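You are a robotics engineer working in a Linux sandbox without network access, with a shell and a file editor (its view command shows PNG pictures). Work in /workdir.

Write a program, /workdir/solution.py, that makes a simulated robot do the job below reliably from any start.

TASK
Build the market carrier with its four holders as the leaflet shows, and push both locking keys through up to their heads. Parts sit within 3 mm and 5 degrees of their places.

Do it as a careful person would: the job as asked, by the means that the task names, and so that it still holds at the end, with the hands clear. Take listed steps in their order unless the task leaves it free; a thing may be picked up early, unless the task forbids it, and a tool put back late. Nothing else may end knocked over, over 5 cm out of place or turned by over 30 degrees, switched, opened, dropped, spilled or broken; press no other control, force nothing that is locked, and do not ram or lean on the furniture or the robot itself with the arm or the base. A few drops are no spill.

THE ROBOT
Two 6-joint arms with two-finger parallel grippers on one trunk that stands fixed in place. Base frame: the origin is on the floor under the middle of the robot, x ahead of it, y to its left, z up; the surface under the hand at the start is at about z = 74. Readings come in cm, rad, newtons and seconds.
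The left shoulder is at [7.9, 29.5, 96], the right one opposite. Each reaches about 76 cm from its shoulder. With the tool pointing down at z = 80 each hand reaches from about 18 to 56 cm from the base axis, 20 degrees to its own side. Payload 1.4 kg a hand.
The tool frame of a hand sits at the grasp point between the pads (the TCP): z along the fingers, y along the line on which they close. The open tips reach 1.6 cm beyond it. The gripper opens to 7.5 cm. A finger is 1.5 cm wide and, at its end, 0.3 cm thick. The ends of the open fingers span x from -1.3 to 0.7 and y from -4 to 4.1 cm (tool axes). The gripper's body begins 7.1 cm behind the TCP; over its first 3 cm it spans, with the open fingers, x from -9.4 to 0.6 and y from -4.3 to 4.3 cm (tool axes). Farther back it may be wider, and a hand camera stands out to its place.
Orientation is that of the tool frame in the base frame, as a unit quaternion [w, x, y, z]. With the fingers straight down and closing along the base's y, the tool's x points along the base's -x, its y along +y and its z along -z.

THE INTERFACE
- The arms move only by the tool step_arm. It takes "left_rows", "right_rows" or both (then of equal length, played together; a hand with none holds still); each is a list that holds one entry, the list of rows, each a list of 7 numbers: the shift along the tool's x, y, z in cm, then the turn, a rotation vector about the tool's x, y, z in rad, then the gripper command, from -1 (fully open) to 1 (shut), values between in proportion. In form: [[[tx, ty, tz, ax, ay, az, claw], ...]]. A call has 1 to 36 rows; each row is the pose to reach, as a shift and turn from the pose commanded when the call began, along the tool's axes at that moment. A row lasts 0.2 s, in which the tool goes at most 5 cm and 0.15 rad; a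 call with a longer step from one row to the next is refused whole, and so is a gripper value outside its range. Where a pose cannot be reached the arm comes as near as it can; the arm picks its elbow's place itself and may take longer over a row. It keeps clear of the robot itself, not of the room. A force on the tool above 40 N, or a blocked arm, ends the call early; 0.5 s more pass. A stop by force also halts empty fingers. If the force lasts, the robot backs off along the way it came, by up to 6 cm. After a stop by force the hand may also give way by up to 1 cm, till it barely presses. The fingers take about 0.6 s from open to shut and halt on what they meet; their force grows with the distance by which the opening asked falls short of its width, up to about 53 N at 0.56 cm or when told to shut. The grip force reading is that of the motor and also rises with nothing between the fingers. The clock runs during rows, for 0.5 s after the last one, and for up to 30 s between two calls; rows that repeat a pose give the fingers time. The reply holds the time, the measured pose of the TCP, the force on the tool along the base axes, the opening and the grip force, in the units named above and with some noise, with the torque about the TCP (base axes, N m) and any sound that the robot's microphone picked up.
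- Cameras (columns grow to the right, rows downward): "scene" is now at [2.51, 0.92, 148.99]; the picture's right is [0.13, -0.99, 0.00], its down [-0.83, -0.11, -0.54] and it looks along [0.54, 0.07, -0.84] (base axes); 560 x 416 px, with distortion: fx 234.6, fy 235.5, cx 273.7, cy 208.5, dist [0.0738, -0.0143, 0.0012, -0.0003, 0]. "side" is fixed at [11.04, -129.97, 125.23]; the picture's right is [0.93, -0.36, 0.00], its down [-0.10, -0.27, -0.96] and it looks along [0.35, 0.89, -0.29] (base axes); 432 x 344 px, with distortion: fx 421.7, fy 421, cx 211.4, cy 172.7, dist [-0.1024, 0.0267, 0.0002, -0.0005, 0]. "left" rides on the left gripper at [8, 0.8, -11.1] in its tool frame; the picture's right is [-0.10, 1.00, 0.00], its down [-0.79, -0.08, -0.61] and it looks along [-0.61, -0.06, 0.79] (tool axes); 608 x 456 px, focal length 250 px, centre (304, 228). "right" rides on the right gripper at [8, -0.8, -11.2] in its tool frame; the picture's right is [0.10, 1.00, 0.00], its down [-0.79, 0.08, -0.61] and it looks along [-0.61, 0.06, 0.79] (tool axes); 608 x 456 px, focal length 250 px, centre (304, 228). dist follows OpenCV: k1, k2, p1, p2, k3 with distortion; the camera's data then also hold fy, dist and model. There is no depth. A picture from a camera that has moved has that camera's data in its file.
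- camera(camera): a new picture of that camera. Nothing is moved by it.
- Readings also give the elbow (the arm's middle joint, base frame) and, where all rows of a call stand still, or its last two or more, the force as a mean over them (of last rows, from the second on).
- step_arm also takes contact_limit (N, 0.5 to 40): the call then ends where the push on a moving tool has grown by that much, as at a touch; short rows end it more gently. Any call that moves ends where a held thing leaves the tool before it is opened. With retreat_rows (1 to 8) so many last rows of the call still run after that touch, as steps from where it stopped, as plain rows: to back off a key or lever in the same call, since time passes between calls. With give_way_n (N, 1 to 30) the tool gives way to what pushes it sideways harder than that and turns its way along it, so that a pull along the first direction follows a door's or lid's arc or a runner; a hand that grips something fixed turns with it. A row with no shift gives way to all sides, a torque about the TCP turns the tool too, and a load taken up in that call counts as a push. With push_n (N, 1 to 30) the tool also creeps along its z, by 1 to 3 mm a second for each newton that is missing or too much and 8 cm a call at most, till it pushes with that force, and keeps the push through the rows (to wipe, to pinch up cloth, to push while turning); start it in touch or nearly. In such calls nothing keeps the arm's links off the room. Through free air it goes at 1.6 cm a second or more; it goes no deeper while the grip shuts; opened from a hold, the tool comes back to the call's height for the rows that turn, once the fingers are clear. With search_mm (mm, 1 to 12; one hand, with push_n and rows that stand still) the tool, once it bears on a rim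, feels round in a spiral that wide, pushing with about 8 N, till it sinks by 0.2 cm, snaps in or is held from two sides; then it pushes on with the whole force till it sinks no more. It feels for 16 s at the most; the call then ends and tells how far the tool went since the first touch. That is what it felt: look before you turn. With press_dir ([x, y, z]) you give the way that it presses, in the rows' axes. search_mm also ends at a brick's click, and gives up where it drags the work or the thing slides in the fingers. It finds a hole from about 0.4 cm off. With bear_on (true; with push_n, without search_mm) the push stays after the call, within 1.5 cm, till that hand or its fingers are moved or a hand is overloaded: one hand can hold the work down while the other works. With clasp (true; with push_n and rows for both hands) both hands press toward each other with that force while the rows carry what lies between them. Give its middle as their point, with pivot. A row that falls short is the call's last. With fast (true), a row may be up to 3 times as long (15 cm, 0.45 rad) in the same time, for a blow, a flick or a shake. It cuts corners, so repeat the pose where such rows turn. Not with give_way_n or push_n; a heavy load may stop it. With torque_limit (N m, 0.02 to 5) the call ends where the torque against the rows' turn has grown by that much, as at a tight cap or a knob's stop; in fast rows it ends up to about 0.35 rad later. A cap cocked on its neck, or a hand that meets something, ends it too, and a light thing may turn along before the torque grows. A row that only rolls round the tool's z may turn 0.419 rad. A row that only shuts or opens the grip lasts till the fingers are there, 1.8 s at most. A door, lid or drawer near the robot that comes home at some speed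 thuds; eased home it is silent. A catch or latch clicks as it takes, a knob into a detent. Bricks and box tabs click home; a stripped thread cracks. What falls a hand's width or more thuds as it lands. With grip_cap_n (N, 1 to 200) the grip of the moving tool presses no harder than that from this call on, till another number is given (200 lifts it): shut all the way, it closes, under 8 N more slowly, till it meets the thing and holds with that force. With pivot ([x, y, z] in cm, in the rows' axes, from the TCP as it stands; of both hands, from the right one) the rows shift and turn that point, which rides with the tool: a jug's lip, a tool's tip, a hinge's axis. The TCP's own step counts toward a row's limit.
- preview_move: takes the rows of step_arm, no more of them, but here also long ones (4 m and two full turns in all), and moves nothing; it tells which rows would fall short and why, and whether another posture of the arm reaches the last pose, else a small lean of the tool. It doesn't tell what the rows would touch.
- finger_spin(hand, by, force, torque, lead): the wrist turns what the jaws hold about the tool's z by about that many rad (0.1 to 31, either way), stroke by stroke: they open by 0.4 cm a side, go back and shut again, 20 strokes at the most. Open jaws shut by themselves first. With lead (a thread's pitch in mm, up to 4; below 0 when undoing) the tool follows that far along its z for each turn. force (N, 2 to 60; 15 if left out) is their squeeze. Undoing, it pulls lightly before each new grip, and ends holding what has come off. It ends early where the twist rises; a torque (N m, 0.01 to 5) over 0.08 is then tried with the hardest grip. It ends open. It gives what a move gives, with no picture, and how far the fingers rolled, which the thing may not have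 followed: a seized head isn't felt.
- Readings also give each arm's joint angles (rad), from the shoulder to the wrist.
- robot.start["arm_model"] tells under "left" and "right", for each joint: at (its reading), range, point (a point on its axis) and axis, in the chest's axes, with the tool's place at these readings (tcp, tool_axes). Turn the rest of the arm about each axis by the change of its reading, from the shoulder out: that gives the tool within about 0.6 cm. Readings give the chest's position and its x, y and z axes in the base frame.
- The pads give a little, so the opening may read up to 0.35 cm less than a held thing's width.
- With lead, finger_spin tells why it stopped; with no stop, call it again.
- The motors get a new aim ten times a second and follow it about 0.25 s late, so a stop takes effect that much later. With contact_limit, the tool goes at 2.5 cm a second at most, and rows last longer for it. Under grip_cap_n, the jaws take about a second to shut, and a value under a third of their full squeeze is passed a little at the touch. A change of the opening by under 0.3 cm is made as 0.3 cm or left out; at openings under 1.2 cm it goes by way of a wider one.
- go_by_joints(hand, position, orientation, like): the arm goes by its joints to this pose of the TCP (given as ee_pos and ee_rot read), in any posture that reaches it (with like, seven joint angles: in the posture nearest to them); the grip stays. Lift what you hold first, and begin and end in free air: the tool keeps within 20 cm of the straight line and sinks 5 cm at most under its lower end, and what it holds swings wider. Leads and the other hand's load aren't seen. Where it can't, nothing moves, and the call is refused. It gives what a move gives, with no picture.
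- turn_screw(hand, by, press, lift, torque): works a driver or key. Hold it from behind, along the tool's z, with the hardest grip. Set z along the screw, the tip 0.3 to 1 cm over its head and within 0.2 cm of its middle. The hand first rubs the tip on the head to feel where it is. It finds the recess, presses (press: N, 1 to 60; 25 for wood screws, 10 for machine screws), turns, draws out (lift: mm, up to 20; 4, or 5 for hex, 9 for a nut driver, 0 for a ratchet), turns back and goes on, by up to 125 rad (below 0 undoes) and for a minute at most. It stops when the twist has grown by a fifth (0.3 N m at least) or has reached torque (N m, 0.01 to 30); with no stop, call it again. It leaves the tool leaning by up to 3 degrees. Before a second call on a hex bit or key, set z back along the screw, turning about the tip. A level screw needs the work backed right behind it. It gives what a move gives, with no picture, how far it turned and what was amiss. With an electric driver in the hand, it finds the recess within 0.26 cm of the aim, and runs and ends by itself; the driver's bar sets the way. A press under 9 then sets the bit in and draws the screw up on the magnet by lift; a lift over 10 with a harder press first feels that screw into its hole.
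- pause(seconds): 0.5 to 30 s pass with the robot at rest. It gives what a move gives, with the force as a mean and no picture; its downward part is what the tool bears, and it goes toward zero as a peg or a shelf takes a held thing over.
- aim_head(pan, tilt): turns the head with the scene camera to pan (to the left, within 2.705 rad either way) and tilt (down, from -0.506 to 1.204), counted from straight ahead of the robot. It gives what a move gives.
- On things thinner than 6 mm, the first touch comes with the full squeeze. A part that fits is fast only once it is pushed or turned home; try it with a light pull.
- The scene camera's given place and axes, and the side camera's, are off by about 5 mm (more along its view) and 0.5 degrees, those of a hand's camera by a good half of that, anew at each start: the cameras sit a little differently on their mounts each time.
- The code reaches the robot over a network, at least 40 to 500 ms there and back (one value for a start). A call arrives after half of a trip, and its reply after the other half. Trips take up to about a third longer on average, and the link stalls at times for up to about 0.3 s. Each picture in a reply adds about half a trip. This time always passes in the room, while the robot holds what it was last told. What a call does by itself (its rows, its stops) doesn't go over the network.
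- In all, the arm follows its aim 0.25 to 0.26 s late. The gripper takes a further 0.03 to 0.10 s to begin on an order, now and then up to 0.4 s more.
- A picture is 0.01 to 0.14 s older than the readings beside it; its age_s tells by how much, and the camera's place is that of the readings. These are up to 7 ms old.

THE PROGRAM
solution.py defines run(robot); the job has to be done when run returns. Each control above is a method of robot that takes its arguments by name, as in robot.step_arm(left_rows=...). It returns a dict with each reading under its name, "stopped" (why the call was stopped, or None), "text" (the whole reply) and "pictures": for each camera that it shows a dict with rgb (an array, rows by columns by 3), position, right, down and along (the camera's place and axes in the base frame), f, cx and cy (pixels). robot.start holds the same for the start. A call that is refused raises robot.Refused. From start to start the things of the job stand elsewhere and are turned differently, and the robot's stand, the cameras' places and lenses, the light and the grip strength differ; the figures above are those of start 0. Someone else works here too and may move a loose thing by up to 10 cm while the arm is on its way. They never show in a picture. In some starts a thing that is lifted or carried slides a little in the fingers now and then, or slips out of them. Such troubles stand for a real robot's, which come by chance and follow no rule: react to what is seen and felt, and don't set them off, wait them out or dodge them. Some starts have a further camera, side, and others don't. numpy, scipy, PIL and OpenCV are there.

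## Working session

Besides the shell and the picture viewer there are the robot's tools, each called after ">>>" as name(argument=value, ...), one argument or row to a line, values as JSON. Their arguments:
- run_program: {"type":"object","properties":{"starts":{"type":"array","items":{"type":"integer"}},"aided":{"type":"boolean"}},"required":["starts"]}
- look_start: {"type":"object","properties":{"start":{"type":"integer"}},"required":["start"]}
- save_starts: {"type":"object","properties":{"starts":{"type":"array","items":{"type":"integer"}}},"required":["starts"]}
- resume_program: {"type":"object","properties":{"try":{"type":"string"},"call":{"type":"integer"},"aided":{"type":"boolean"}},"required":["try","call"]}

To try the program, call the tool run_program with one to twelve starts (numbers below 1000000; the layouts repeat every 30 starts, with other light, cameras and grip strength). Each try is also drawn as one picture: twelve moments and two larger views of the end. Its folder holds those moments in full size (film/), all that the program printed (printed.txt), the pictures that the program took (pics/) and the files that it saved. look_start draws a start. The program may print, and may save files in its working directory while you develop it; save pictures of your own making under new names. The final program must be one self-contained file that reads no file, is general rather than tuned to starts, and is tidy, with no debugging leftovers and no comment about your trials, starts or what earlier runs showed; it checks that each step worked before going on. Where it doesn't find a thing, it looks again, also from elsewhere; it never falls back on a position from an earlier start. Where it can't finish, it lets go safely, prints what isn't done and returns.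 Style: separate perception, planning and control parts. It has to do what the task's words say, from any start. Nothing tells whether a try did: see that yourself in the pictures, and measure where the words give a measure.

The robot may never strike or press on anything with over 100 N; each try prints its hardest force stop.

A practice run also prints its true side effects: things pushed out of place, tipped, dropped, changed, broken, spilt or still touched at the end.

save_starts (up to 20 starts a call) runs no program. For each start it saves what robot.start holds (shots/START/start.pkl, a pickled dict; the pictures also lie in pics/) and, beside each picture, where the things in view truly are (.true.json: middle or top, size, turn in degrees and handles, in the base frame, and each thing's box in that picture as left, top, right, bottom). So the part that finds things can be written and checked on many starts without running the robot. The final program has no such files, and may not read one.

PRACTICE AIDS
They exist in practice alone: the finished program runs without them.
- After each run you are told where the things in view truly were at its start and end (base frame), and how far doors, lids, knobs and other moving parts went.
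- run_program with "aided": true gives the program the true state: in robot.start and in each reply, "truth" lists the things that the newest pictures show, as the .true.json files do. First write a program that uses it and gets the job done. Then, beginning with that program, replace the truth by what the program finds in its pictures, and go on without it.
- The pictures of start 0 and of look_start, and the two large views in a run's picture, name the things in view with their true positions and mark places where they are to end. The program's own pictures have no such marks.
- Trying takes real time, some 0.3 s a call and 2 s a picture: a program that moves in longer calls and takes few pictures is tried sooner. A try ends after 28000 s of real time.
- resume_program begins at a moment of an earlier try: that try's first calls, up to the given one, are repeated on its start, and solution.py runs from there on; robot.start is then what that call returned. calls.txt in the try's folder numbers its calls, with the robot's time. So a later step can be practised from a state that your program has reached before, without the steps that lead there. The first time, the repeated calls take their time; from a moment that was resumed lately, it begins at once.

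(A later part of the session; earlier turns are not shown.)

>>> run_program(
  starts=[114,115,116,118,119,120,121,122,123,124,125,126],
  aided=true,
)

```text
start 114: the program ran to its end; ended at 1818 s after 956 calls; force stops 0; side effects: none; picture: runs/044_start114/film.png
truly, at the start (base frame, cm): carrier floor middle [56.4, -1.5, 74.9], turned -94.0 degrees; long divider middle [55.3, -23.9, 77.4], turned 3.0 degrees; long divider middle [55.5, -28.1, 77.4], turned 3.0 degrees; long divider middle [55.8, -32.3, 77.4], turned 3.0 degrees; cross divider middle [56.0, -36.5, 77.0], turned 3.0 degrees; carrier upright middle [32.3, -36.0, 85.3], turned 91.0 degrees; locking key middle [34.3, -27.1, 74.9], turned -27.0 degrees; carrier upright middle [49.7, -20.3, 85.3], turned -120.0 degrees; locking key middle [33.0, -4.8, 74.9], turned -35.0 degrees; handle bar middle [40.1, -4.1, 74.8], turned -91.0 degrees; stall card middle [40.8, -31.0, 77.9], turned -87.0 degrees; seat block middle [42.8, 18.2, 75.6], turned -95.0 degrees; market holder middle [51.9, 33.2, 81.9], turned -11.0 degrees; seat block middle [38.0, 42.2, 75.6], turned 45.0 degrees; market holder middle [52.2, 19.3, 81.9], turned -1.0 degrees; seat block middle [42.1, 28.2, 75.6], turned -72.0 degrees
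truly, at the end (base frame, cm): carrier floor middle [46.1, -1.5, 74.9], turned -93.0 degrees; long divider middle [36.7, -1.0, 77.4], turned 87.0 degrees; long divider middle [55.5, -2.0, 77.4], turned 87.0 degrees; long divider middle [46.1, -1.5, 77.4], turned 87.0 degrees; cross divider middle [46.0, -1.5, 77.8], turned -3.0 degrees; carrier upright middle [46.7, 10.3, 85.8], turned 87.0 degrees; locking key middle [45.5, -13.0, 96.1], turned -93.0 degrees; carrier upright middle [45.5, -13.3, 85.8], turned -93.0 degrees; locking key middle [46.7, 10.0, 96.1], turned 87.0 degrees; handle bar middle [46.1, -1.5, 94.4], turned -93.0 degrees; stall card middle [46.0, -1.4, 96.7], turned -92.0 degrees; seat block middle [50.8, -7.4, 76.4], turned -94.0 degrees; market holder middle [50.7, -7.3, 83.7], turned -4.0 degrees; seat block middle [40.8, -6.9, 76.4], turned -93.0 degrees; market holder middle [51.2, 3.7, 83.7], turned -3.0 degrees; seat block middle [41.4, 4.3, 76.4], turned -93.0 degrees
Mishap: a thing was not where it had been
Mishap: the long divider's seat is out of reach
calls 956 t 1817.9

start 115: the program ran to its end; ended at 2082 s after 1057 calls; force stops 0; side effects: none; picture: runs/044_start115/film.png
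truly, at the start (base frame, cm): carrier floor middle [45.2, 2.4, 74.9], turned -89.0 degrees; long divider middle [47.5, -20.2, 77.4], turned -10.0 degrees; long divider middle [46.8, -24.4, 77.4], turned -10.0 degrees; long divider middle [46.1, -28.5, 77.4], turned -10.0 degrees; cross divider middle [45.4, -32.6, 77.0], turned -10.0 degrees; carrier upright middle [28.6, -13.7, 76.3], turned 94.0 degrees; locking key middle [21.6, 4.0, 74.9], turned 77.0 degrees; carrier upright middle [61.3, -17.8, 75.4], turned -160.0 degrees; locking key middle [22.2, -6.9, 74.9], turned 90.0 degrees; handle bar middle [27.6, 0.7, 74.8], turned -86.0 degrees; stall card middle [31.8, -24.0, 77.9], turned -99.0 degrees; seat block middle [29.1, 35.3, 75.6], turned -170.0 degrees; market holder middle [39.4, 36.7, 81.9], turned -19.0 degrees; seat block middle [46.9, 50.6, 75.6], turned -39.0 degrees; market holder middle [33.9, 23.8, 81.9], turned 0.0 degrees; seat block middle [29.1, 48.9, 75.6], turned -94.0 degrees
truly, at the end (base frame, cm): carrier floor middle [45.2, 2.4, 74.9], turned -89.0 degrees; long divider middle [54.7, 2.5, 77.4], turned -89.0 degrees; long divider middle [45.3, 2.3, 77.4], turned 91.0 degrees; long divider middle [35.9, 2.2, 77.4], turned 91.0 degrees; cross divider middle [45.3, 2.3, 77.8], turned 1.0 degrees; carrier upright middle [44.9, 14.2, 85.8], turned -89.0 degrees; locking key middle [45.4, -9.1, 96.2], turned -89.0 degrees; carrier upright middle [45.5, -9.4, 85.8], turned -89.0 degrees; locking key middle [44.9, 13.9, 96.1], turned 91.0 degrees; handle bar middle [45.2, 2.4, 94.4], turned -89.0 degrees; stall card middle [45.2, 2.5, 96.7], turned -88.0 degrees; seat block middle [50.1, 8.1, 76.4], turned 91.0 degrees; market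 holder middle [49.9, 8.1, 83.7], turned 1.0 degrees; seat block middle [40.1, 7.9, 76.4], turned -89.0 degrees; market holder middle [39.9, 7.8, 83.7], turned -179.0 degrees; seat block middle [50.3, -3.1, 76.4], turned 91.0 degrees
Mishap: a thing was not where it had been
calls 1057 t 2081.9

start 116: the program ran to its end; ended at 1452 s after 859 calls; force stops 0; side effects: none; picture: runs/044_start116/film.png
truly, at the start (base frame, cm): carrier floor middle [45.9, 2.9, 74.9], turned -94.0 degrees; long divider middle [42.4, -18.3, 77.4], turned -3.0 degrees; long divider middle [42.1, -22.5, 77.4], turned -3.0 degrees; long divider middle [41.9, -26.7, 77.4], turned -3.0 degrees; cross divider middle [41.6, -30.8, 77.0], turned -3.0 degrees; carrier upright middle [59.8, -30.8, 85.3], turned -93.0 degrees; locking key middle [24.4, 1.7, 74.9], turned -103.0 degrees; carrier upright middle [59.2, -21.7, 85.3], turned -28.0 degrees; locking key middle [25.1, -11.4, 74.9], turned 14.0 degrees; handle bar middle [30.6, 6.5, 74.8], turned -90.0 degrees; stall card middle [27.2, -23.7, 77.9], turned -93.0 degrees; seat block middle [33.3, 30.7, 75.6], turned -94.0 degrees; market holder middle [34.7, 52.5, 81.9], turned -51.0 degrees; seat block middle [25.5, 40.9, 75.6], turned 32.0 degrees; market holder middle [41.8, 31.5, 81.9], turned 2.0 degrees; seat block middle [54.9, 41.3, 75.6], turned 171.0 degrees
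truly, at the end (base frame, cm): carrier floor middle [45.9, 2.9, 74.9], turned -94.0 degrees; long divider middle [55.3, 2.2, 77.4], turned 86.0 degrees; long divider middle [46.0, 2.9, 77.4], turned 86.0 degrees; long divider middle [36.6, 3.7, 77.4], turned 86.0 degrees; cross divider middle [46.0, 2.9, 77.8], turned -5.0 degrees; carrier upright middle [46.8, 14.7, 85.8], turned -94.0 degrees; locking key middle [45.0, -8.5, 96.2], turned -94.0 degrees; carrier upright middle [45.0, -8.8, 85.8], turned 86.0 degrees; locking key middle [46.8, 14.4, 96.1], turned 86.0 degrees; handle bar middle [45.9, 3.0, 94.4], turned -94.0 degrees; stall card middle [45.9, 3.0, 96.7], turned -94.0 degrees; seat block middle [40.5, -2.2, 76.4], turned -95.0 degrees; market holder middle [40.4, -2.1, 83.7], turned 175.0 degrees; seat block middle [51.5, 15.5, 77.4], turned -90.0 degrees; market holder middle [50.3, -3.0, 83.7], turned -5.0 degrees; seat block middle [50.5, -3.0, 76.4], turned 85.0 degrees
calls 859 t 1452.1

start 118: the program ran to its end; ended at 1900 s after 1005 calls; force stops 0; side effects: none; picture: runs/044_start118/film.png
truly, at the start (base frame, cm): carrier floor middle [45.3, 1.7, 74.9], turned -89.0 degrees; long divider middle [44.8, -19.3, 77.4], turned 0.0 degrees; long divider middle [44.8, -23.5, 77.4], turned 0.0 degrees; long divider middle [44.8, -27.7, 77.4], turned 0.0 degrees; cross divider middle [44.8, -31.9, 77.0], turned 0.0 degrees; carrier upright middle [47.6, -44.1, 85.3], turned -163.0 degrees; locking key middle [24.2, 1.0, 74.9], turned 79.0 degrees; carrier upright middle [50.3, -14.8, 85.3], turned 106.0 degrees; locking key middle [23.6, -20.8, 74.9], turned -117.0 degrees; handle bar middle [30.1, -0.6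, 74.8], turned -92.0 degrees; stall card middle [30.0, -25.6, 77.9], turned -90.0 degrees; seat block middle [32.7, 20.7, 75.6], turned 60.0 degrees; market holder middle [43.0, 37.8, 81.9], turned -134.0 degrees; seat block middle [30.9, 36.3, 75.6], turned -85.0 degrees; market holder middle [41.7, 24.1, 81.9], turned 0.0 degrees; seat block middle [28.9, 48.4, 75.6], turned 140.0 degrees
truly, at the end (base frame, cm): carrier floor middle [45.3, 1.7, 74.9], turned -89.0 degrees; long divider middle [54.7, 1.8, 77.4], turned 91.0 degrees; long divider middle [35.9, 1.6, 77.4], turned 91.0 degrees; long divider middle [45.3, 1.7, 77.4], turned 91.0 degrees; cross divider middle [45.3, 1.7, 77.8], turned 1.0 degrees; carrier upright middle [45.4, -10.2, 85.8], turned -89.0 degrees; locking key middle [45.1, 13.1, 96.2], turned 91.0 degrees; carrier upright middle [45.1, 13.4, 85.8], turned 91.0 degrees; locking key middle [45.4, -9.9, 96.1], turned -89.0 degrees; handle bar middle [45.3, 1.6, 94.4], turned 91.0 degrees; stall card middle [45.3, 1.5, 96.7], turned -90.0 degrees; seat block middle [40.2, 7.2, 76.4], turned -89.0 degrees; market holder middle [40.4, -3.9, 83.7], turned -179.0 degrees; seat block middle [40.3, -4.0, 76.4], turned -90.0 degrees; market holder middle [50.2, -3.8, 83.7], turned -179.0 degrees; seat block middle [50.2, 7.3, 76.4], turned 91.0 degrees
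Mishap: the left arm was stopped
Mishap: no clear path for the right arm
Mishap: the right arm was stopped
calls 1005 t 1900.2

start 119: the program ran to its end; ended at 1682 s after 936 calls; force stops 0; side effects: none; picture: runs/044_start119/film.png
truly, at the start (base frame, cm): carrier floor middle [56.0, -3.5, 74.9], turned -90.0 degrees; long divider middle [52.6, -22.2, 77.4], turned 4.0 degrees; long divider middle [52.9, -26.4, 77.4], turned 4.0 degrees; long divider middle [53.2, -30.6, 77.4], turned 4.0 degrees; cross divider middle [53.5, -34.8, 77.0], turned 4.0 degrees; carrier upright middle [70.1, -45.1, 85.3], turned -107.0 degrees; locking key middle [43.2, 21.0, 74.9], turned -98.0 degrees; carrier upright middle [42.4, -48.0, 85.3], turned -47.0 degrees; locking key middle [34.1, -14.6, 74.9], turned 78.0 degrees; handle bar middle [40.6, -3.5, 74.8], turned -90.0 degrees; stall card middle [38.3, -29.5, 77.9], turned -86.0 degrees; seat block middle [33.9, 3.9, 75.6], turned 23.0 degrees; market holder middle [40.7, 41.5, 81.9], turned -112.0 degrees; market holder middle [53.2, 19.0, 81.9], turned -2.0 degrees; seat block middle [51.4, 34.8, 75.6], turned -113.0 degrees; market holder middle [63.1, 19.1, 81.9], turned 0.0 degrees
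truly, at the end (base frame, cm): carrier floor middle [46.3, -1.6, 74.9], turned -93.0 degrees; long divider middle [55.7, -2.1, 77.4], turned 87.0 degrees; long divider middle [36.9, -0.9, 77.4], turned 86.0 degrees; long divider middle [46.3, -1.5, 77.4], turned 86.0 degrees; cross divider middle [46.3, -1.6, 77.8], turned -3.0 degrees; carrier upright middle [47.0, 10.3, 85.8], turned -93.0 degrees; locking key middle [45.6, -13.0, 96.1], turned -93.0 degrees; carrier upright middle [45.6, -13.3, 85.8], turned 87.0 degrees; locking key middle [47.0, 9.9, 96.2], turned 87.0 degrees; handle bar middle [46.3, -1.5, 94.4], turned -93.0 degrees; stall card middle [46.3, -1.5, 96.7], turned -93.0 degrees; seat block middle [51.6, 3.8, 76.4], turned 86.0 degrees; market holder middle [41.0, -6.7, 83.7], turned 177.0 degrees; seat block middle [41.7, 4.3, 76.4], turned 87.0 degrees; market holder middle [50.8, -7.5, 83.7], turned -4.0 degrees; seat block middle [41.0, -6.8, 76.4], turned 86.0 degrees
Mishap: a thing was not where it had been
calls 936 t 1681.6

start 120: the program ran to its end; ended at 1758 s after 1087 calls; force stops 0; side effects: none; picture: runs/044_start120/film.png
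truly, at the start (base frame, cm): carrier floor middle [58.6, -2.7, 74.9], turned -90.0 degrees; long divider middle [55.4, -25.8, 77.4], turned -7.0 degrees; long divider middle [54.8, -30.0, 77.4], turned -7.0 degrees; long divider middle [54.3, -34.2, 77.4], turned -7.0 degrees; cross divider middle [53.7, -38.3, 77.0], turned -7.0 degrees; carrier upright middle [70.7, -43.1, 85.3], turned -15.0 degrees; locking key middle [35.8, -15.2, 74.9], turned 160.0 degrees; carrier upright middle [51.1, -50.9, 85.3], turned 61.0 degrees; locking key middle [35.5, 3.9, 74.9], turned 4.0 degrees; handle bar middle [41.7, -4.7, 74.8], turned -90.0 degrees; stall card middle [39.8, -30.2, 77.9], turned -97.0 degrees; seat block middle [38.0, 35.9, 75.6], turned -81.0 degrees; market holder middle [50.1, 31.7, 81.9], turned 19.0 degrees; seat block middle [45.4, 46.3, 75.6], turned 162.0 degrees; market holder middle [49.3, 18.3, 81.9], turned 3.0 degrees; seat block middle [37.1, 22.7, 75.6], turned 172.0 degrees
truly, at the end (base frame, cm): carrier floor middle [46.6, -0.3, 74.9], turned -95.0 degrees; long divider middle [56.0, -1.0, 77.4], turned 85.0 degrees; long divider middle [37.2, 0.6, 77.4], turned 85.0 degrees; long divider middle [46.6, -0.2, 77.4], turned 85.0 degrees; cross divider middle [46.6, -0.2, 77.8], turned -5.0 degrees; carrier upright middle [45.7, -12.0, 85.8], turned 85.0 degrees; locking key middle [45.7, -11.7, 96.2], turned -95.0 degrees; carrier upright middle [47.6, 11.5, 85.8], turned 85.0 degrees; locking key middle [47.5, 11.2, 96.2], turned 85.0 degrees; handle bar middle [46.6, -0.2, 94.4], turned -95.0 degrees; stall card middle [46.7, -0.1, 96.7], turned -94.0 degrees; seat block middle [41.2, -5.4, 76.4], turned 85.0 degrees; market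 holder middle [41.2, -5.3, 83.7], turned -4.0 degrees; seat block middle [42.1, 5.7, 76.4], turned 85.0 degrees; market holder middle [51.9, 5.0, 83.7], turned -4.0 degrees; seat block middle [52.0, 4.9, 76.4], turned 85.0 degrees
Mishap: a long divider stands askew
Mishap: a thing was not where it had been
calls 1087 t 1758.5

start 121: the program ran to its end; ended at 1789 s after 1054 calls; force stops 0; side effects: none; picture: runs/044_start121/film.png
truly, at the start (base frame, cm): carrier floor middle [51.7, 4.8, 74.9], turned -90.0 degrees; long divider middle [43.1, -15.4, 77.4], turned 0.0 degrees; long divider middle [43.1, -19.6, 77.4], turned 0.0 degrees; long divider middle [43.1, -23.8, 77.4], turned 0.0 degrees; cross divider middle [43.1, -28.0, 77.0], turned 0.0 degrees; carrier upright middle [61.2, -38.5, 85.3], turned -14.0 degrees; locking key middle [28.4, 15.2, 74.9], turned 33.0 degrees; carrier upright middle [53.8, -41.2, 85.3], turned 158.0 degrees; locking key middle [28.7, -1.5, 74.9], turned 10.0 degrees; handle bar middle [35.0, 7.1, 74.8], turned -88.0 degrees; stall card middle [28.3, -21.7, 77.9], turned -90.0 degrees; seat block middle [59.4, 43.9, 75.6], turned -68.0 degrees; market holder middle [47.9, 41.3, 81.9], turned -2.0 degrees; seat block middle [38.4, 44.3, 75.6], turned 19.0 degrees; market holder middle [44.5, 26.4, 81.9], turned -18.0 degrees; seat block middle [36.4, 52.9, 75.6], turned 40.0 degrees
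truly, at the end (base frame, cm): carrier floor middle [46.5, 3.4, 74.9], turned -89.0 degrees; long divider middle [55.9, 3.5, 77.4], turned -89.0 degrees; long divider middle [46.5, 3.4, 77.4], turned 90.0 degrees; long divider middle [37.1, 3.3, 77.4], turned 90.0 degrees; cross divider middle [46.4, 3.4, 77.8], turned 0.0 degrees; carrier upright middle [46.6, -8.4, 85.8], turned 91.0 degrees; locking key middle [46.5, -8.1, 96.1], turned -89.0 degrees; carrier upright middle [46.3, 15.2, 85.8], turned 90.0 degrees; locking key middle [46.3, 14.9, 96.2], turned 90.0 degrees; handle bar middle [46.4, 3.4, 94.4], turned -90.0 degrees; stall card middle [46.4, 3.3, 96.7], turned -90.0 degrees; seat block middle [41.4, 9.0, 76.4], turned -90.0 degrees; market holder middle [51.4, -2.2, 83.7], turned 0.0 degrees; seat block middle [41.5, -2.2, 76.4], turned -90.0 degrees; market holder middle [51.2, 9.1, 83.7], turned 0.0 degrees; seat block middle [51.4, 9.1, 76.4], turned 91.0 degrees
calls 1054 t 1789.2

start 122: the program ran to its end; ended at 1597 s after 933 calls; force stops 0; side effects: none; picture: runs/044_start122/film.png
truly, at the start (base frame, cm): carrier floor middle [41.5, 7.9, 74.9], turned -93.0 degrees; long divider middle [37.8, -13.1, 77.4], turned 0.0 degrees; long divider middle [37.8, -17.3, 77.4], turned 0.0 degrees; long divider middle [37.8, -21.5, 77.4], turned 0.0 degrees; cross divider middle [37.8, -25.7, 77.0], turned 0.0 degrees; carrier upright middle [54.5, -29.1, 85.3], turned 101.0 degrees; locking key middle [19.0, 14.1, 74.9], turned -51.0 degrees; carrier upright middle [50.9, -40.3, 85.3], turned -132.0 degrees; locking key middle [19.3, 22.3, 74.9], turned 97.0 degrees; handle bar middle [25.6, 6.5, 74.8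], turned -90.0 degrees; stall card middle [23.0, -19.4, 77.9], turned -90.0 degrees; seat block middle [69.3, 42.9, 75.6], turned -99.0 degrees; market holder middle [37.4, 44.7, 81.9], turned 11.0 degrees; seat block middle [26.5, 27.8, 75.6], turned -94.0 degrees; market holder middle [36.7, 29.1, 81.9], turned 0.0 degrees; seat block middle [25.5, 47.7, 75.6], turned 55.0 degrees
truly, at the end (base frame, cm): carrier floor middle [41.5, 7.8, 74.9], turned -93.0 degrees; long divider middle [50.9, 7.3, 77.4], turned 87.0 degrees; long divider middle [41.6, 7.9, 77.4], turned 87.0 degrees; long divider middle [32.2, 8.3, 77.4], turned 87.0 degrees; cross divider middle [41.6, 7.9, 77.8], turned -3.0 degrees; carrier upright middle [42.1, 19.6, 85.8], turned 87.0 degrees; locking key middle [42.1, 19.3, 96.2], turned 87.0 degrees; carrier upright middle [40.9, -4.0, 85.8], turned -93.0 degrees; locking key middle [40.9, -3.7, 96.1], turned -93.0 degrees; handle bar middle [41.5, 7.8, 94.4], turned 87.0 degrees; stall card middle [41.5, 7.8, 96.7], turned -93.0 degrees; seat block middle [36.3, 2.5, 76.4], turned -93.0 degrees; market holder middle [36.7, 13.8, 83.7], turned -4.0 degrees; seat block middle [46.8, 13.2, 76.4], turned -93.0 degrees; market holder middle [36.2, 2.7, 83.7], turned -3.0 degrees; seat block middle [46.2, 2.0, 76.4], turned 87.0 degrees
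calls 933 t 1596.7

start 123: the program ran to its end; ended at 1881 s after 1000 calls; force stops 0; side effects: none; picture: runs/044_start123/film.png
truly, at the start (base frame, cm): carrier floor middle [52.5, 0.6, 74.9], turned -91.0 degrees; long divider middle [50.2, -19.9, 77.4], turned -1.0 degrees; long divider middle [50.2, -24.1, 77.4], turned -1.0 degrees; long divider middle [50.1, -28.3, 77.4], turned -1.0 degrees; cross divider middle [50.0, -32.5, 77.0], turned -1.0 degrees; carrier upright middle [46.6, -45.9, 85.3], turned 55.0 degrees; locking key middle [28.0, 17.2, 74.9], turned -160.0 degrees; carrier upright middle [44.8, -16.5, 85.3], turned 89.0 degrees; locking key middle [29.4, -19.0, 74.9], turned -40.0 degrees; handle bar middle [37.4, 2.6, 74.8], turned -88.0 degrees; stall card middle [35.3, -25.9, 77.9], turned -91.0 degrees; seat block middle [32.4, 36.4, 75.6], turned 168.0 degrees; market holder middle [45.8, 40.5, 81.9], turned -5.0 degrees; seat block middle [30.3, 44.7, 75.6], turned 114.0 degrees; market holder middle [47.5, 26.2, 81.9], turned -5.0 degrees; seat block middle [50.5, 51.3, 75.6], turned 154.0 degrees
truly, at the end (base frame, cm): carrier floor middle [46.7, 0.6, 74.9], turned -91.0 degrees; long divider middle [37.3, 0.8, 77.4], turned 89.0 degrees; long divider middle [56.1, 0.5, 77.4], turned 89.0 degrees; long divider middle [46.7, 0.6, 77.4], turned 89.0 degrees; cross divider middle [46.7, 0.7, 77.8], turned -1.0 degrees; carrier upright middle [46.9, 12.4, 85.8], turned 89.0 degrees; locking key middle [46.9, 12.1, 96.1], turned 89.0 degrees; carrier upright middle [46.5, -11.2, 85.8], turned 89.0 degrees; locking key middle [46.5, -10.9, 96.1], turned -91.0 degrees; handle bar middle [46.7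, 0.7, 94.4], turned 89.0 degrees; stall card middle [46.6, 0.7, 96.7], turned -91.0 degrees; seat block middle [51.6, -5.1, 76.4], turned 89.0 degrees; market holder middle [41.7, 6.2, 83.7], turned -1.0 degrees; seat block middle [41.6, -4.9, 76.4], turned -91.0 degrees; market holder middle [51.7, 6.2, 83.7], turned -1.0 degrees; seat block middle [41.8, 6.3, 76.4], turned 89.0 degrees
Mishap: a pose is out of the right arm's reach
calls 1000 t 1880.5

start 124: the program ran to its end; ended at 1815 s after 965 calls; force stops 0; side effects: none; picture: runs/044_start124/film.png
truly, at the start (base frame, cm): carrier floor middle [57.3, 2.4, 74.9], turned -84.0 degrees; long divider middle [54.4, -19.4, 77.4], turned -4.0 degrees; long divider middle [54.1, -23.6, 77.4], turned -4.0 degrees; long divider middle [53.8, -27.8, 77.4], turned -4.0 degrees; cross divider middle [53.5, -32.0, 77.0], turned -4.0 degrees; carrier upright middle [53.5, -44.0, 85.3], turned 98.0 degrees; locking key middle [32.8, -7.4, 74.9], turned 27.0 degrees; carrier upright middle [69.2, -17.8, 85.3], turned 177.0 degrees; locking key middle [33.9, 19.4, 74.9], turned 155.0 degrees; handle bar middle [39.7, 1.0, 74.8], turned -87.0 degrees; stall card middle [39.1, -24.6, 77.9], turned -94.0 degrees; seat block middle [35.4, 28.6, 75.6], turned -7.0 degrees; market holder middle [48.0, 38.3, 81.9], turned -7.0 degrees; seat block middle [37.6, 37.1, 75.6], turned -115.0 degrees; market holder middle [45.4, 24.8, 81.9], turned -17.0 degrees; seat block middle [62.8, 48.7, 75.6], turned -30.0 degrees
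truly, at the end (base frame, cm): carrier floor middle [49.1, 0.7, 74.9], turned -86.0 degrees; long divider middle [49.1, 0.7, 77.4], turned 94.0 degrees; long divider middle [39.8, 0.0, 77.4], turned 94.0 degrees; long divider middle [58.5, 1.3, 77.4], turned 94.0 degrees; cross divider middle [49.1, 0.6, 77.8], turned 4.0 degrees; carrier upright middle [48.3, 12.5, 85.8], turned 94.0 degrees; locking key middle [48.3, 12.1, 96.2], turned 94.0 degrees; carrier upright middle [49.9, -11.1, 85.8], turned -86.0 degrees; locking key middle [49.9, -10.8, 96.2], turned -86.0 degrees; handle bar middle [49.1, 0.7, 94.4], turned -86.0 degrees; stall card middle [49.1, 0.7, 96.7], turned -86.0 degrees; seat block middle [44.5, -5.3, 76.4], turned -86.0 degrees; market holder middle [54.3, -4.6, 83.7], turned 3.0 degrees; seat block middle [54.5, -4.6, 76.4], turned -86.0 degrees; market holder middle [53.6, 6.5, 83.7], turned 3.0 degrees; seat block middle [43.7, 5.9, 76.4], turned -86.0 degrees
calls 965 t 1814.4

start 125: the program ran to its end; ended at 1721 s after 1002 calls; force stops 0; side effects: none; picture: runs/044_start125/film.png
truly, at the start (base frame, cm): carrier floor middle [45.9, 1.5, 74.9], turned -85.0 degrees; long divider middle [43.4, -17.9, 77.4], turned -4.0 degrees; long divider middle [43.2, -22.1, 77.4], turned -4.0 degrees; long divider middle [42.9, -26.3, 77.4], turned -4.0 degrees; cross divider middle [42.7, -30.5, 77.0], turned -4.0 degrees; carrier upright middle [45.5, -43.6, 85.3], turned -104.0 degrees; locking key middle [25.6, 9.5, 74.9], turned -90.0 degrees; carrier upright middle [39.1, -43.4, 85.3], turned -24.0 degrees; locking key middle [24.2, -0.5, 74.9], turned -128.0 degrees; handle bar middle [30.6, 1.5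, 74.8], turned -90.0 degrees; stall card middle [28.2, -23.3, 77.9], turned -94.0 degrees; seat block middle [24.3, 36.2, 75.6], turned 156.0 degrees; market holder middle [36.1, 36.2, 81.9], turned 21.0 degrees; seat block middle [49.5, 37.7, 75.6], turned -92.0 degrees; market holder middle [39.5, 23.2, 81.9], turned -6.0 degrees; seat block middle [32.9, 48.0, 75.6], turned 29.0 degrees
truly, at the end (base frame, cm): carrier floor middle [45.9, 1.5, 74.9], turned -85.0 degrees; long divider middle [55.2, 2.4, 77.4], turned 95.0 degrees; long divider middle [45.8, 1.6, 77.4], turned 95.0 degrees; long divider middle [36.5, 0.7, 77.4], turned 95.0 degrees; cross divider middle [45.8, 1.6, 77.8], turned 5.0 degrees; carrier upright middle [46.9, -10.2, 85.8], turned -85.0 degrees; locking key middle [44.8, 13.0, 96.2], turned 95.0 degrees; carrier upright middle [44.8, 13.3, 85.8], turned -85.0 degrees; locking key middle [46.9, -9.9, 96.2], turned -85.0 degrees; handle bar middle [45.8, 1.6, 94.4], turned -85.0 degrees; stall card middle [45.9, 1.6, 96.7], turned -85.0 degrees; seat block middle [40.4, 6.6, 76.4], turned 95.0 degrees; market holder middle [50.2, 7.6, 83.7], turned 5.0 degrees; seat block middle [41.4, -4.5, 76.4], turned -85.0 degrees; market holder middle [41.3, -4.3, 83.7], turned 5.0 degrees; seat block middle [50.3, 7.5, 76.4], turned -85.0 degrees
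calls 1002 t 1721.1

start 126: the program ran to its end; ended at 1679 s after 1021 calls; force stops 0; side effects: none; picture: runs/044_start126/film.png
truly, at the start (base frame, cm): carrier floor middle [46.0, 1.5, 74.9], turned -90.0 degrees; long divider middle [43.0, -17.9, 77.4], turned -1.0 degrees; long divider middle [42.9, -22.1, 77.4], turned -1.0 degrees; long divider middle [42.9, -26.3, 77.4], turned -1.0 degrees; cross divider middle [42.8, -30.5, 77.0], turned -1.0 degrees; carrier upright middle [41.5, -46.3, 85.3], turned 114.0 degrees; locking key middle [24.4, 29.2, 74.9], turned -176.0 degrees; carrier upright middle [61.1, -29.9, 85.3], turned 13.0 degrees; locking key middle [25.0, -8.2, 74.9], turned 4.0 degrees; handle bar middle [30.7, 13.1, 74.8], turned -89.0 degrees; stall card middle [28.1, -24.0, 77.9], turned -91.0 degrees; seat block middle [32.5, 42.1, 75.6], turned -176.0 degrees; market holder middle [42.0, 38.9, 81.9], turned -12.0 degrees; seat block middle [33.3, 32.5, 75.6], turned -90.0 degrees; market holder middle [40.3, 22.6, 81.9], turned -9.0 degrees; seat block middle [40.2, 49.6, 75.6], turned -146.0 degrees
truly, at the end (base frame, cm): carrier floor middle [46.0, 1.5, 74.9], turned -90.0 degrees; long divider middle [55.4, 1.6, 77.4], turned 90.0 degrees; long divider middle [46.0, 1.4, 77.4], turned 90.0 degrees; long divider middle [36.6, 1.5, 77.4], turned 90.0 degrees; cross divider middle [46.0, 1.5, 77.8], turned 0.0 degrees; carrier upright middle [46.0, 13.3, 85.8], turned 90.0 degrees; locking key middle [46.0, -10.0, 96.1], turned -90.0 degrees; carrier upright middle [46.0, -10.3, 85.8], turned 90.0 degrees; locking key middle [46.0, 12.9, 96.2], turned 90.0 degrees; handle bar middle [45.9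, 1.4, 94.4], turned -90.0 degrees; stall card middle [45.9, 1.4, 96.7], turned -90.0 degrees; seat block middle [51.0, 7.1, 76.4], turned -90.0 degrees; market holder middle [50.9, -4.0, 83.7], turned 0.0 degrees; seat block middle [41.0, -4.1, 76.4], turned -90.0 degrees; market holder middle [40.9, -4.1, 83.7], turned 0.0 degrees; seat block middle [41.0, 7.1, 76.4], turned -90.0 degrees
Mishap: the right arm was stopped
Mishap: the left arm was stopped
calls 1021 t 1678.6
```

```bash
cd /workdir && cp bak/solution_043.py solution.py; cat tr.sh; grep -n "REACH\|DONE\|INSERT" runs/044_start116/trace.txt | head -24 | cut -c1-170
```

```text
#!/bin/sh
# short trace of a run folder
grep -E "REACH|DONE|>>|! |FIND|FOUND|CONFIRM|SURVEY|SLIDE|SQUEEZE|FINAL|SET|RECOVER|PASS|AIM" runs/$1/trace.txt | sed -E 's/ short 0.00.*//; s/ +/ /g; s/\[ /[/g; s/ z \[.*//; s/ gaps .*//; s/seat block/blk/; s/locking key/key/; s/ divider//; s/REACH //; s/ t[0-9]+ / /' | awk '/^ DONE/{printf " ok%s", $NF; next} /^ SET/{printf "%s",$0; next} {printf "\n%s",$0}' | cut -c1-${2:-170}; echo
2:REACH #41 t107 seat block [54.2 41.7 76.8] left c1.82 w4.4 [0.  0.  2.4] z [ 0.7 -0.1 -0.7]
11:  INSERT [-5.6 -5.   0.8] z [-0.1 -0.7 -0.7]
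29:  DONE seat block tries 1 short 0.00 [50.5, -3.1, 76.4] 86.0 0 [74.8, 78.0]
30:REACH #89 t199 seat block [25.3 41.4 77.2] left c1.98 w5.3 [0.  0.  2.4] z [ 0.1 -0.2 -1. ]
39:  INSERT [ 5.6 -5.   0.8] z [ 0.3 -0.  -1. ]
59:  DONE seat block tries 1 short 0.00 [51.4, 8.1, 76.4] 85.0 0 [74.8, 78.0]
60:REACH #136 t267 seat block [33.4 30.7 76.9] left c4.81 w4.4 [0.  0.  2.1] z [ 0.2  0.4 -0.9]
77:REACH #164 t314 seat block [23.7 20.  77.2] left c1.70 w4.4 [0.  0.  2.4] z [ 0.  -0.3 -1. ]
86:  INSERT [-5.6  5.   0.8] z [-0.  -0.3 -1. ]
102:  DONE seat block tries 1 short 0.00 [40.5, -2.3, 76.4] -94.0 0 [74.8, 78.0]
103:REACH #200 t366 holder [36.6 49.5 87.6] left c0.51 w0.7 [ 0.   3.5 13.2] z [ 0.5  0.5 -0.7]
120:REACH #232 t415 seat block [34.5 41.8 77.3] left c2.05 w4.4 [0.  0.  2.4] z [ 0.  -0.3 -1. ]
129:  INSERT [5.6 5.  0.8] z [ 0.   0.3 -1. ]
145:  DONE seat block tries 1 short 0.00
146:REACH #269 t471 long divider [ 40.2 -18.2  79.1] right c1.55 w0.8 [-1.6  0.   3.7] z [ 0.7 -0.  -0.7]
155:  INSERT [ 0.  -9.4  1. ] z [ 0.1  0.7 -0.7]
171:  DONE long divider tries 1 short 0.00 [55.3, 2.3, 77.4] 86.0 0 [75.0, 79.8]
172:REACH #308 t535 long divider [ 40.  -22.5  79.3] right c0.76 w0.8 [-1.6  0.   3.7] z [ 0.5 -0.  -0.9]
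181:  INSERT [ 0. -0.  1.] z [ 0.   0.5 -0.9]
197:  DONE long divider tries 1 short 0.00 [45.9, 2.9, 77.4] 86.0 0 [75.0, 79.8]
198:REACH #346 t596 long divider [ 42.9 -26.9  79.2] right c0.71 w0.8 [1.6 0.  3.7] z [ 0.5 -0.  -0.9]
207:  INSERT [0.  9.4 1. ] z [ 0.   0.5 -0.9]
227:  DONE long divider tries 1 short 0.00 [36.5, 3.6, 77.4] 86.0 0 [75.0, 79.8]
228:REACH #385 t664 cross divider [ 38.5 -30.8  78.6] right c1.08 w0.7 [2.6 0.  3. ] z [ 0.5 -0.  -0.9]
```

View /workdir/runs/044_start116/film.png

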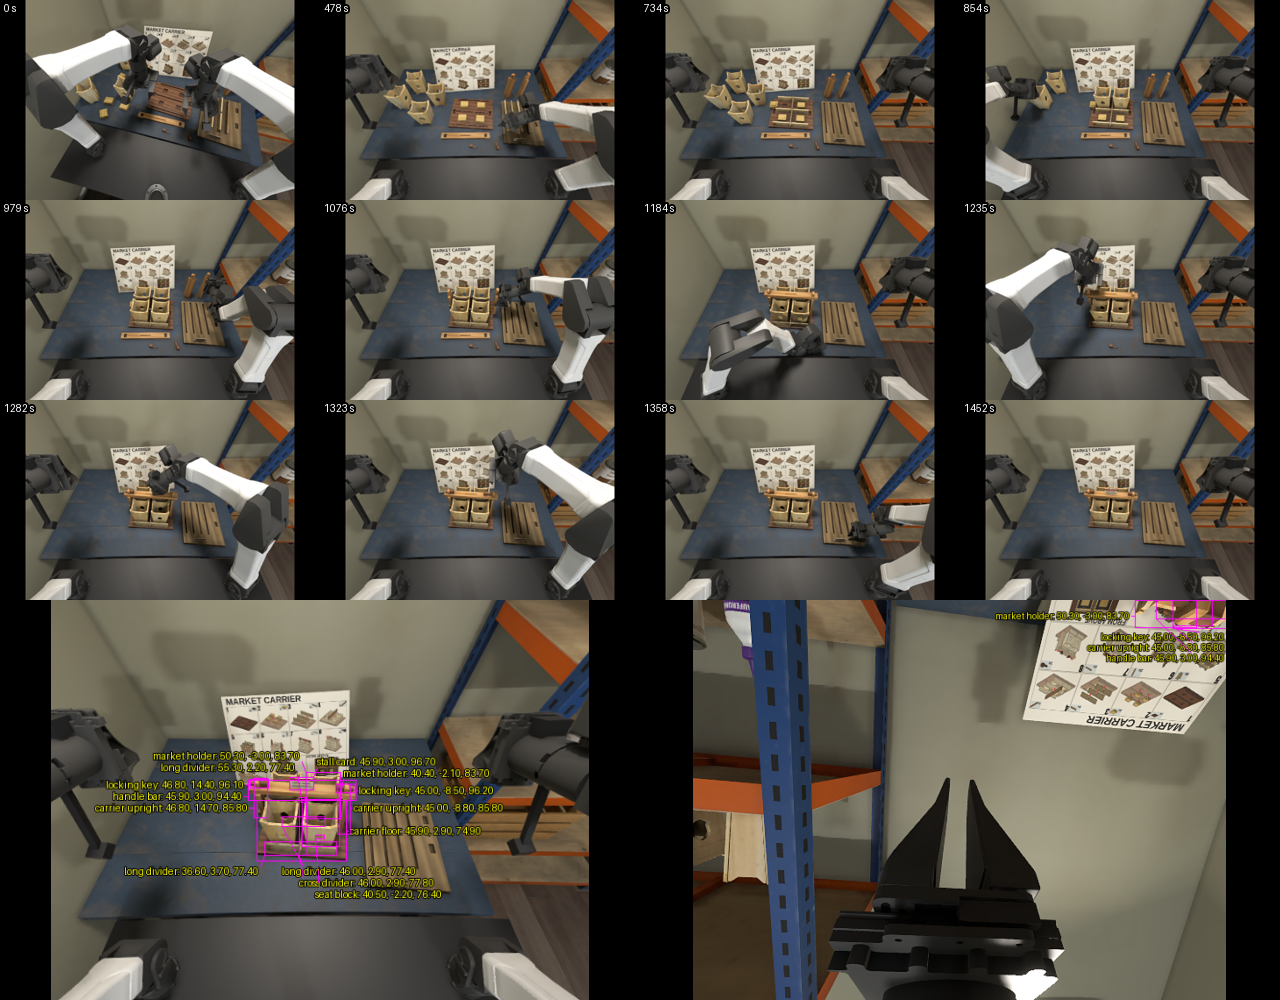

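```bash
cd /workdir && sed -n 252,330p runs/044_start116/trace.txt | cut -c1-130; grep -c "\!blo" runs/044_start116/trace.txt
```

```text
    o174l 87/100 fl 86/92 !blo #424 [-0.1 0.3 0.3|-0.0 -0.0 -0.1]  
  DONE cross divider tries 1 short 0.00 [45.9, 2.9, 77.4] 86.0 0 [75.0, 79.8]
REACH #424 t723 holder [41.7 35.8 87.6] left c0.67 w0.7 [ 4.2 -0.7 13.2] z [ 0.7 -0.  -0.7]
    o175s 104/117 fl 85/118 #427
    o176l 157/190 fl 20/33 !blo #429
    o177s 100/115 fl 89/118 #430
    o178l 176/212 fl 76/99 !blo #432
    o179s 97/109 fl 87/118 #433
    at [-0.0 -0.2 1.2|-0.1 -0.3 0.5]
    o180l 146/177 fl 56/76 !blo #439
    held [2.1 -0.1 -0.5|-0.2 0.8 -0.1] gap 0.7
  INSERT [-5.6 -5.   1.8] z [ 0.7 -0.1 -0.7]
    o181l 145/173 fl - #441 [75.1 -13.9 114.6|0.1 -0.4 1.3]  
    o182s 44/58 fl 88/112 #442 [75.2 -13.8 114.5|0.1 -0.4 1.3]  
    o183l 147/173 fl - #444 [-4.8 -1.8 58.4|0.8 -0.4 -0.2]  
    o184s 37/50 fl 86/107 #445 [-4.7 -1.7 58.3|0.8 -0.4 -0.2]  
  AIM #447 right [ 47. -14.  91.]
    o185l 152/177 fl - #448 [-4.6 -2.0 58.4|0.7 -0.4 -0.1]  
    o186r 170/209 fl 124/161 !blo #449 [-4.0 -1.7 58.7|0.8 -0.5 -0.2]  
   try 1
    o187l 150/175 fl 19/24 !blo #451 [1.8 2.7 24.7|0.5 -0.4 0.1]  
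    o188r 201/252 fl 124/159 !blo #452 [2.0 2.7 24.8|0.6 -0.4 0.1]  
    start #453 [0.5 0.1 26.1|0.2 -0.1 0.3]  
    o189l 146/172 fl 26/34 !blo #455 [0.5 0.5 -0.1|-0.0 -0.0 -0.3]  
    o190r 199/241 fl 120/154 !blo #456 [0.8 0.8 -0.0|0.0 -0.0 -0.3]  
    worked True #456 [0.8 0.8 -0.0|0.0 -0.0 -0.3]  F[-2.  1.  5.]
    o191l 176/211 fl 27/35 !blo #460 [0.2 0.2 -0.3|-0.0 0.1 -0.1]  
    o192r 202/263 fl 120/154 !blo #461 [0.5 0.5 -0.3|0.0 0.1 -0.2]  
  DONE holder tries 1 short 0.00 [50.3, -3.0, 83.7] -5.0 0 [75.8, 91.6]
REACH #461 t781 holder [55.1 29.5 87.6] left c0.53 w0.7 [ 4.2 -0.7 13.2] z [ 0.7  0.  -0.7]
    o193s 75/90 fl 82/112 #464
    o194l 163/196 fl - #466
    o195s 74/87 fl 84/112 #467
    o196l 187/227 fl 22/39 !blo #469
    o197s 64/76 fl 83/112 #470
    at [1.3 -1.0 -0.1|-0.1 0.2 0.1]
    o198l 148/177 fl 15/20 #478
    held [-1.0 0.1 -0.2|-0.3 -0.1 -0.2] gap 0.7
  INSERT [ 5.6 -5.   1.8] z [ 0.7 -0.1 -0.7]
    o199l 152/187 fl - #480 [108.5 -27.2 52.0|-0.1 -0.5 6.7]  
    o200s 56/69 fl 83/111 #481 [108.7 -27.1 52.0|-0.1 -0.5 6.7]  
    o201l 155/186 fl - #483 [5.8 -4.3 61.3|0.4 0.1 -0.3]  
    o202s 55/74 fl 75/103 #484 [5.8 -4.1 61.2|0.4 0.0 -0.3]  
    o203l 156/187 fl - #486 [5.6 -4.3 60.4|0.4 0.1 -0.2]  
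    o204r 126/158 fl 129/151 !blo #487 [6.0 -3.7 60.4|0.5 0.0 -0.3]  
   try 1
    o205l 157/187 fl 14/20 #489 [2.2 2.4 26.6|0.5 -0.2 -0.0]  
    o206r 164/218 fl 128/148 #490 [2.3 2.7 26.8|0.5 -0.2 -0.1]  
    start #491 [0.8 -0.3 26.6|0.2 0.3 0.5]  
    o207l 153/187 fl MISS !flo #493 [0.7 0.0 -0.5|0.0 -0.1 -0.1]  
    o208r 156/202 fl 128/148 #494 [0.8 0.3 -0.3|-0.1 -0.0 -0.1]  
    worked True #494 [0.8 0.3 -0.3|-0.1 -0.0 -0.1]  F[-1.  0.  6.]
    o209l 182/215 fl 16/25 #498 [0.2 0.0 -0.3|0.1 0.0 -0.1]  
    o210r 171/226 fl 134/153 #499 [0.2 0.3 -0.2|-0.1 0.2 -0.1]  
  DONE holder tries 1 short 0.00
REACH #499 t837 holder [52.4 44.8 87.6] left c0.49 w0.7 [ 0.   3.5 13.2] z [ 0.7 -0.  -0.7]
    o211s 81/98 fl 79/102 #502
    o212l 157/194 fl 26/39 #504
    o213s 68/83 fl 77/103 #505
    o214l 144/168 fl 25/40 #507
    o215s 56/63 fl 77/103 #508
    at [0.7 -1.2 0.5|0.2 0.3 0.0]
    o216l 104/127 fl 10/12 #513
    held [-0.8 -0.1 0.1|-0.1 -0.1 -0.3] gap 0.7
  INSERT [-5.6  5.   1.8] z [-0.  -0.7 -0.7]
    o217l 103/126 fl - #515 [-7.4 8.8 122.0|0.6 -0.1 0.4]  
    o218s 52/61 fl 74/88 #516 [-7.2 8.8 122.0|0.6 -0.1 0.4]  
    o219l 105/128 fl - #518 [-5.7 10.1 60.4|0.5 -0.3 0.1]  
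    o220s 39/51 fl 67/84 #519 [-5.6 10.2 60.4|0.5 -0.3 0.1]  
    o221l 103/127 fl - #521 [-5.1 10.2 60.7|0.5 -0.6 0.1]  
    o222r 149/212 fl 117/142 #522 [-4.7 10.0 60.7|0.5 -0.7 0.2]  
   try 1
    o223l 104/127 fl 24/26 #524 [0.7 0.2 26.5|0.0 -0.1 0.1]  
    o224r 175/259 fl 119/143 #525 [1.5 0.1 26.7|0.0 -0.3 0.2]  
    start #526 [0.5 0.5 25.1|-0.1 -0.1 0.0]  
    o225l 101/125 fl 23/29 #528 [0.5 1.2 -0.4|0.0 0.3 -0.4]  
    o226r 176/239 fl 113/135 #529 [1.3 1.2 -0.3|0.0 0.0 -0.4]  
    worked True #529 [1.3 1.2 -0.3|0.0 0.0 -0.4]  F[-2.  2.  5.]
    o227l 134/168 fl 27/31 #533 [0.2 0.5 0.1|-0.4 0.4 -0.3]  
30grep: warning: stray \ before !
```

```bash
cd /workdir && grep -n '!blo' runs/044_start116/trace.txt | head -12 | cut -c1-110; cat src/g0_survey.py
```

```text
192:    o133r 39/56 fl 124/145 !blo #340 [-0.2 0.4 0.1|0.0 -0.3 -0.1]  
195:    o135r 95/111 fl 211/253 !blo #345 [-0.0 -0.5 -0.0|-0.4 -0.1 -0.1]  
208:    o143r 65/73 fl 153/181 !blo #362 [-56.6 -36.1 101.3|2.7 0.7 -17.9]  
210:    o145r 62/75 fl 96/110 !blo #365 [0.6 -1.1 46.3|-0.1 -0.4 -0.2]  
212:    o147r 62/75 fl 93/109 !blo #368 [0.7 -1.2 46.3|-0.1 -0.4 -0.1]  
213:    o148l 94/120 fl 183/232 !blo #369 [0.5 -1.3 46.6|-0.0 -0.0 -0.1]  
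215:    o149r 61/74 fl 77/87 !blo #371 [1.8 3.5 16.9|11.6 -3.3 0.4]  
218:    o151r 64/75 fl 65/76 !blo #375 [0.2 -0.5 7.4|0.2 -0.8 -0.3]  
222:    o153r 40/48 fl 66/77 !blo #379 [0.6 1.1 -0.7|0.1 -0.7 -0.1]  
225:    o155r 77/91 fl 121/152 !blo #384 [-0.0 0.5 -0.0|0.5 -0.1 0.1]  
238:    o163r 44/74 fl 152/170 !blo #402 [-38.2 45.4 115.1|-5.2 0.8 -1.6]  
240:    o165r 55/76 fl 151/175 !blo #405 [-3.9 -0.8 60.0|-1.4 1.2 -0.5]  
# ======================================================================================
# The job: moving about and getting to know the table
# ======================================================================================

class Explorer:
    """Moves the arms through free air and looks at things."""

    def __init__(self, robot):
        self.rig = Rig(robot)
        self.scene, self.arms = self.rig.scene, self.rig.arms
        self.planner = Planner(self.scene, self.rig.lenses)
        self.stock = Stock(self.scene)
        self.floor = self.stock.floor
        self.excused = []

    def go(self, hand, q, short=0.0):
        """Take the arm on a clear path to these motor angles, or till so short of them."""
        arm = self.arms[hand]
        space = self.planner.space(hand, max(arm.gap, arm.opening))
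        for margin in (2.2, 1.2, 0.6) if space.gaps(q, with_load=False)[0] > -0.5 else ():
            path = find_path(space, arm.q, q, self.planner.rng, margin)
            if path is not None:
                arm.follow(timed(space, path, short))
                return arm.keep_aim()
        self.planner.shunned[hand].append(arm.model.tool(q))
        raise Trouble(f"no clear path for the {hand} arm")

    def park(self, hand):
        if travel(self.arms[hand].q, PARKED) > 5:
            self.go(hand, PARKED)

    def park_both(self):
        """Either arm may stand in the other's way."""
        with contextlib.suppress(Trouble):
            self.park("left")
        self.park("right")
        self.park("left")

    def look(self, camera):
        picture = self.rig.photo(camera)
        self.scene.observe(picture)
        return picture

    def look_from(self, hand, target, side, distance, around=10.0):
        """A picture of the target from about that side, or None where the camera can't get there."""
        for scatter in (0.15, 0.4):
            for q in self.planner.viewpoints(hand, np.asarray(target, float), side, distance, scatter, around=around)[:2]:
                with contextlib.suppress(Trouble):
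                    self.go(hand, q)
                    return self.look(hand)
        return None

    def find_floor(self):
        for hand, arm in self.arms.items():
            arm.follow(np.linspace(arm.q, arm.q - (0, 0.4, 0, 0, 0, 0), 9)[1:])
            arm.opening = 0
        self.park_both()
        for pan, tilt in ((0, 0.95), (0.15, 0.85), (-0.15, 1.05)):
            self.rig.note(self.rig.robot.aim_head(pan=pan, tilt=tilt))
            picture = self.rig.photo("scene")
            if self.stock.find_floor(picture):
                return picture
        raise Trouble("the carrier floor is nowhere to be seen")

    def tour(self):
        """Pictures from high above: of the floor from several sides, then of the table's ends."""
        middle, pictures = self.scene.pose(self.floor)[:3, 3], []
        for hand, side in SIDE.items():
            for offset, way, distance in [((0, 0), (-0.2, 0.3), 42), ((-5, 0), (-0.7, 0), 42), ((-10, 8), (0.2, 0.3), 40),
                                          ((-12, 32), (0.3, -0.3), 42), ((2, 36), (-0.6, -0.4), 44),
                                          ((12, 38), (-0.3, -0.1), 40), ((-4, 42), (-0.1, -0.4), 42), ((-16, 38), (0, 0), 40)]:
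                target = middle + (offset[0], side * offset[1], 0)
                pictures.append(self.look_from(hand, target, (way[0], side * way[1], 1), distance, 14))
            self.park(hand)
        return [picture for picture in pictures if picture is not None]

    def survey(self):
        pictures = [self.find_floor(), *self.tour()]
        self.scene.review(pictures)
        self.stock.find_furniture(pictures)
        self.stock.take(pictures)
        self.planner.room = surroundings(self.stock.table) + [(self.stock.leaflet @ T, half) for T, half in LEAFLET.boxes]
        self.planner.unexplored = []
        for thing in self.scene.known():
            if thing.parent is None and thing.local[2, 2] < 0.99:
                self.confirm(thing)

    def views(self, target, distance):
        """Pictures of a place from several sides, by a free hand if one is near enough."""
        hand = "left" if target[1] > 0 else "right"
        if self.scene.held(hand) is not None and abs(target[1]) < 22:
            hand = OTHER[hand]
        self.park(OTHER[hand])
        pictures = [self.look_from(hand, target, side, distance)
                    for side in ((-0.1, 0, 1), (0.15, 0.45, 1), (-0.55, 0, 1), (0.15, -0.45, 1))]
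        return [picture for picture in pictures if picture is not None]

    def confirm(self, thing):
        """Whether new pictures bear out where a thing seems to have been found; if not, it is missing again."""
        pictures = self.views(apply(self.scene.pose(thing), thing.shape.middle), 30)
        shares = [p.fits[thing].share if thing in p.fits else 0.3 for p in pictures if thing in (*p.fits, *p.misses)]
        if sum(shares) <= 0.6 * len(shares):
            self.stock.reject(thing)
        return thing.known

    def search(self, places, boxes):
        """Look at one place after the other till no part is missing; they may stand anywhere in the boxes."""
        overview, self.stock.rejected = self.look("scene"), []
        with self.planner.supposing(boxes):
            for place in places:
                missing = self.stock.missing()
                pictures = [overview, *self.views(place, 34)] if missing else []
                for _ in range(3 if missing else 0):
                    self.stock.search(pictures)
                    missing = [t for t in missing if t.known and t.parent is None and not self.confirm(t)]
                    if not missing:
                        break

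    def search_table(self, near=None):
        """Search all of the table for what is missing, first near this place or near things of its kind."""
        missing = self.stock.missing()
        if missing:
            if near is None:
                near = np.mean([self.scene.pose(t)[:3, 3] for t in self.scene.known(missing[0].shape) or [self.floor]], 0)
            places = [np.r_[self.stock.table + (x, y), TABLE_TOP] for y in (42, 21, 0, -21, -42) for x in (-24, -6, 12)]
            self.search(sorted(places, key=lambda place: np.linalg.norm(place - near)),
                        [span(14, 110, -70, 70, 60, TABLE_TOP + max(t.shape.high[2] for t in missing))])
        if self.stock.missing():
            raise Trouble(f"a {self.stock.missing()[0].name} can't be found")

    def find_base(self, base):
        """Look for the floor or the rack, which take along what is on them. Returns a picture of it."""
        hand = next(hand for hand in SIDE if self.scene.held(hand) is None)
        for camera in ("scene", *SIDE):
            self.scene.loosen(base, lying(4.0, 0.2))
            if base in self.look(camera).fits:
                break
        self.park_both()
        self.scene.loosen(base, lying(0.5, 0.03))
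        picture = self.look_from(hand, self.scene.pose(base)[:3, 3], (-0.4, 0, 1), 38) or self.look("scene")
        if base not in picture.fits:
            base.missed = 1
            raise Trouble(f"the {base.name} can't be found")
        return picture

    def find_again(self, *things):
        """Look for things that are not where they were."""
        lost = []
        for thing in things:
            thing.missed = 0
            if thing.shape in (FLOOR, RACK):
                self.find_base(thing)
            elif thing.parent is not self.stock.rack or thing in self.find_base(thing.parent).misses:
                lost.append(thing)
        places = [apply(self.scene.pose(thing), thing.shape.middle) for thing in lost]
        boxes = [span(x - 15, x + 15, y - 15, y + 15, 60, z + thing.shape.middle[2]) for thing, (x, y, z) in zip(lost, places)]
        for thing in lost:
            thing.local = None
        if lost:
            self.search(places, boxes)
            self.search_table(places[0])

    def heed(self, *pictures):
        """Find the things on the table that these pictures miss. Returns whether the arms had to look for any."""
        lost = {t: self.scene.pose(t) for t in self.scene.known() if t.parent is None and t not in self.excused
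                and any(t in p.misses for p in pictures) and not any(t in p.fits for p in pictures)}
        self.find_again(*lost)
        self.excused += [t for t, T in lost.items() if mismatch(t.shape, self.scene.pose(t), T) < 0.7]
        return bool(lost)
```

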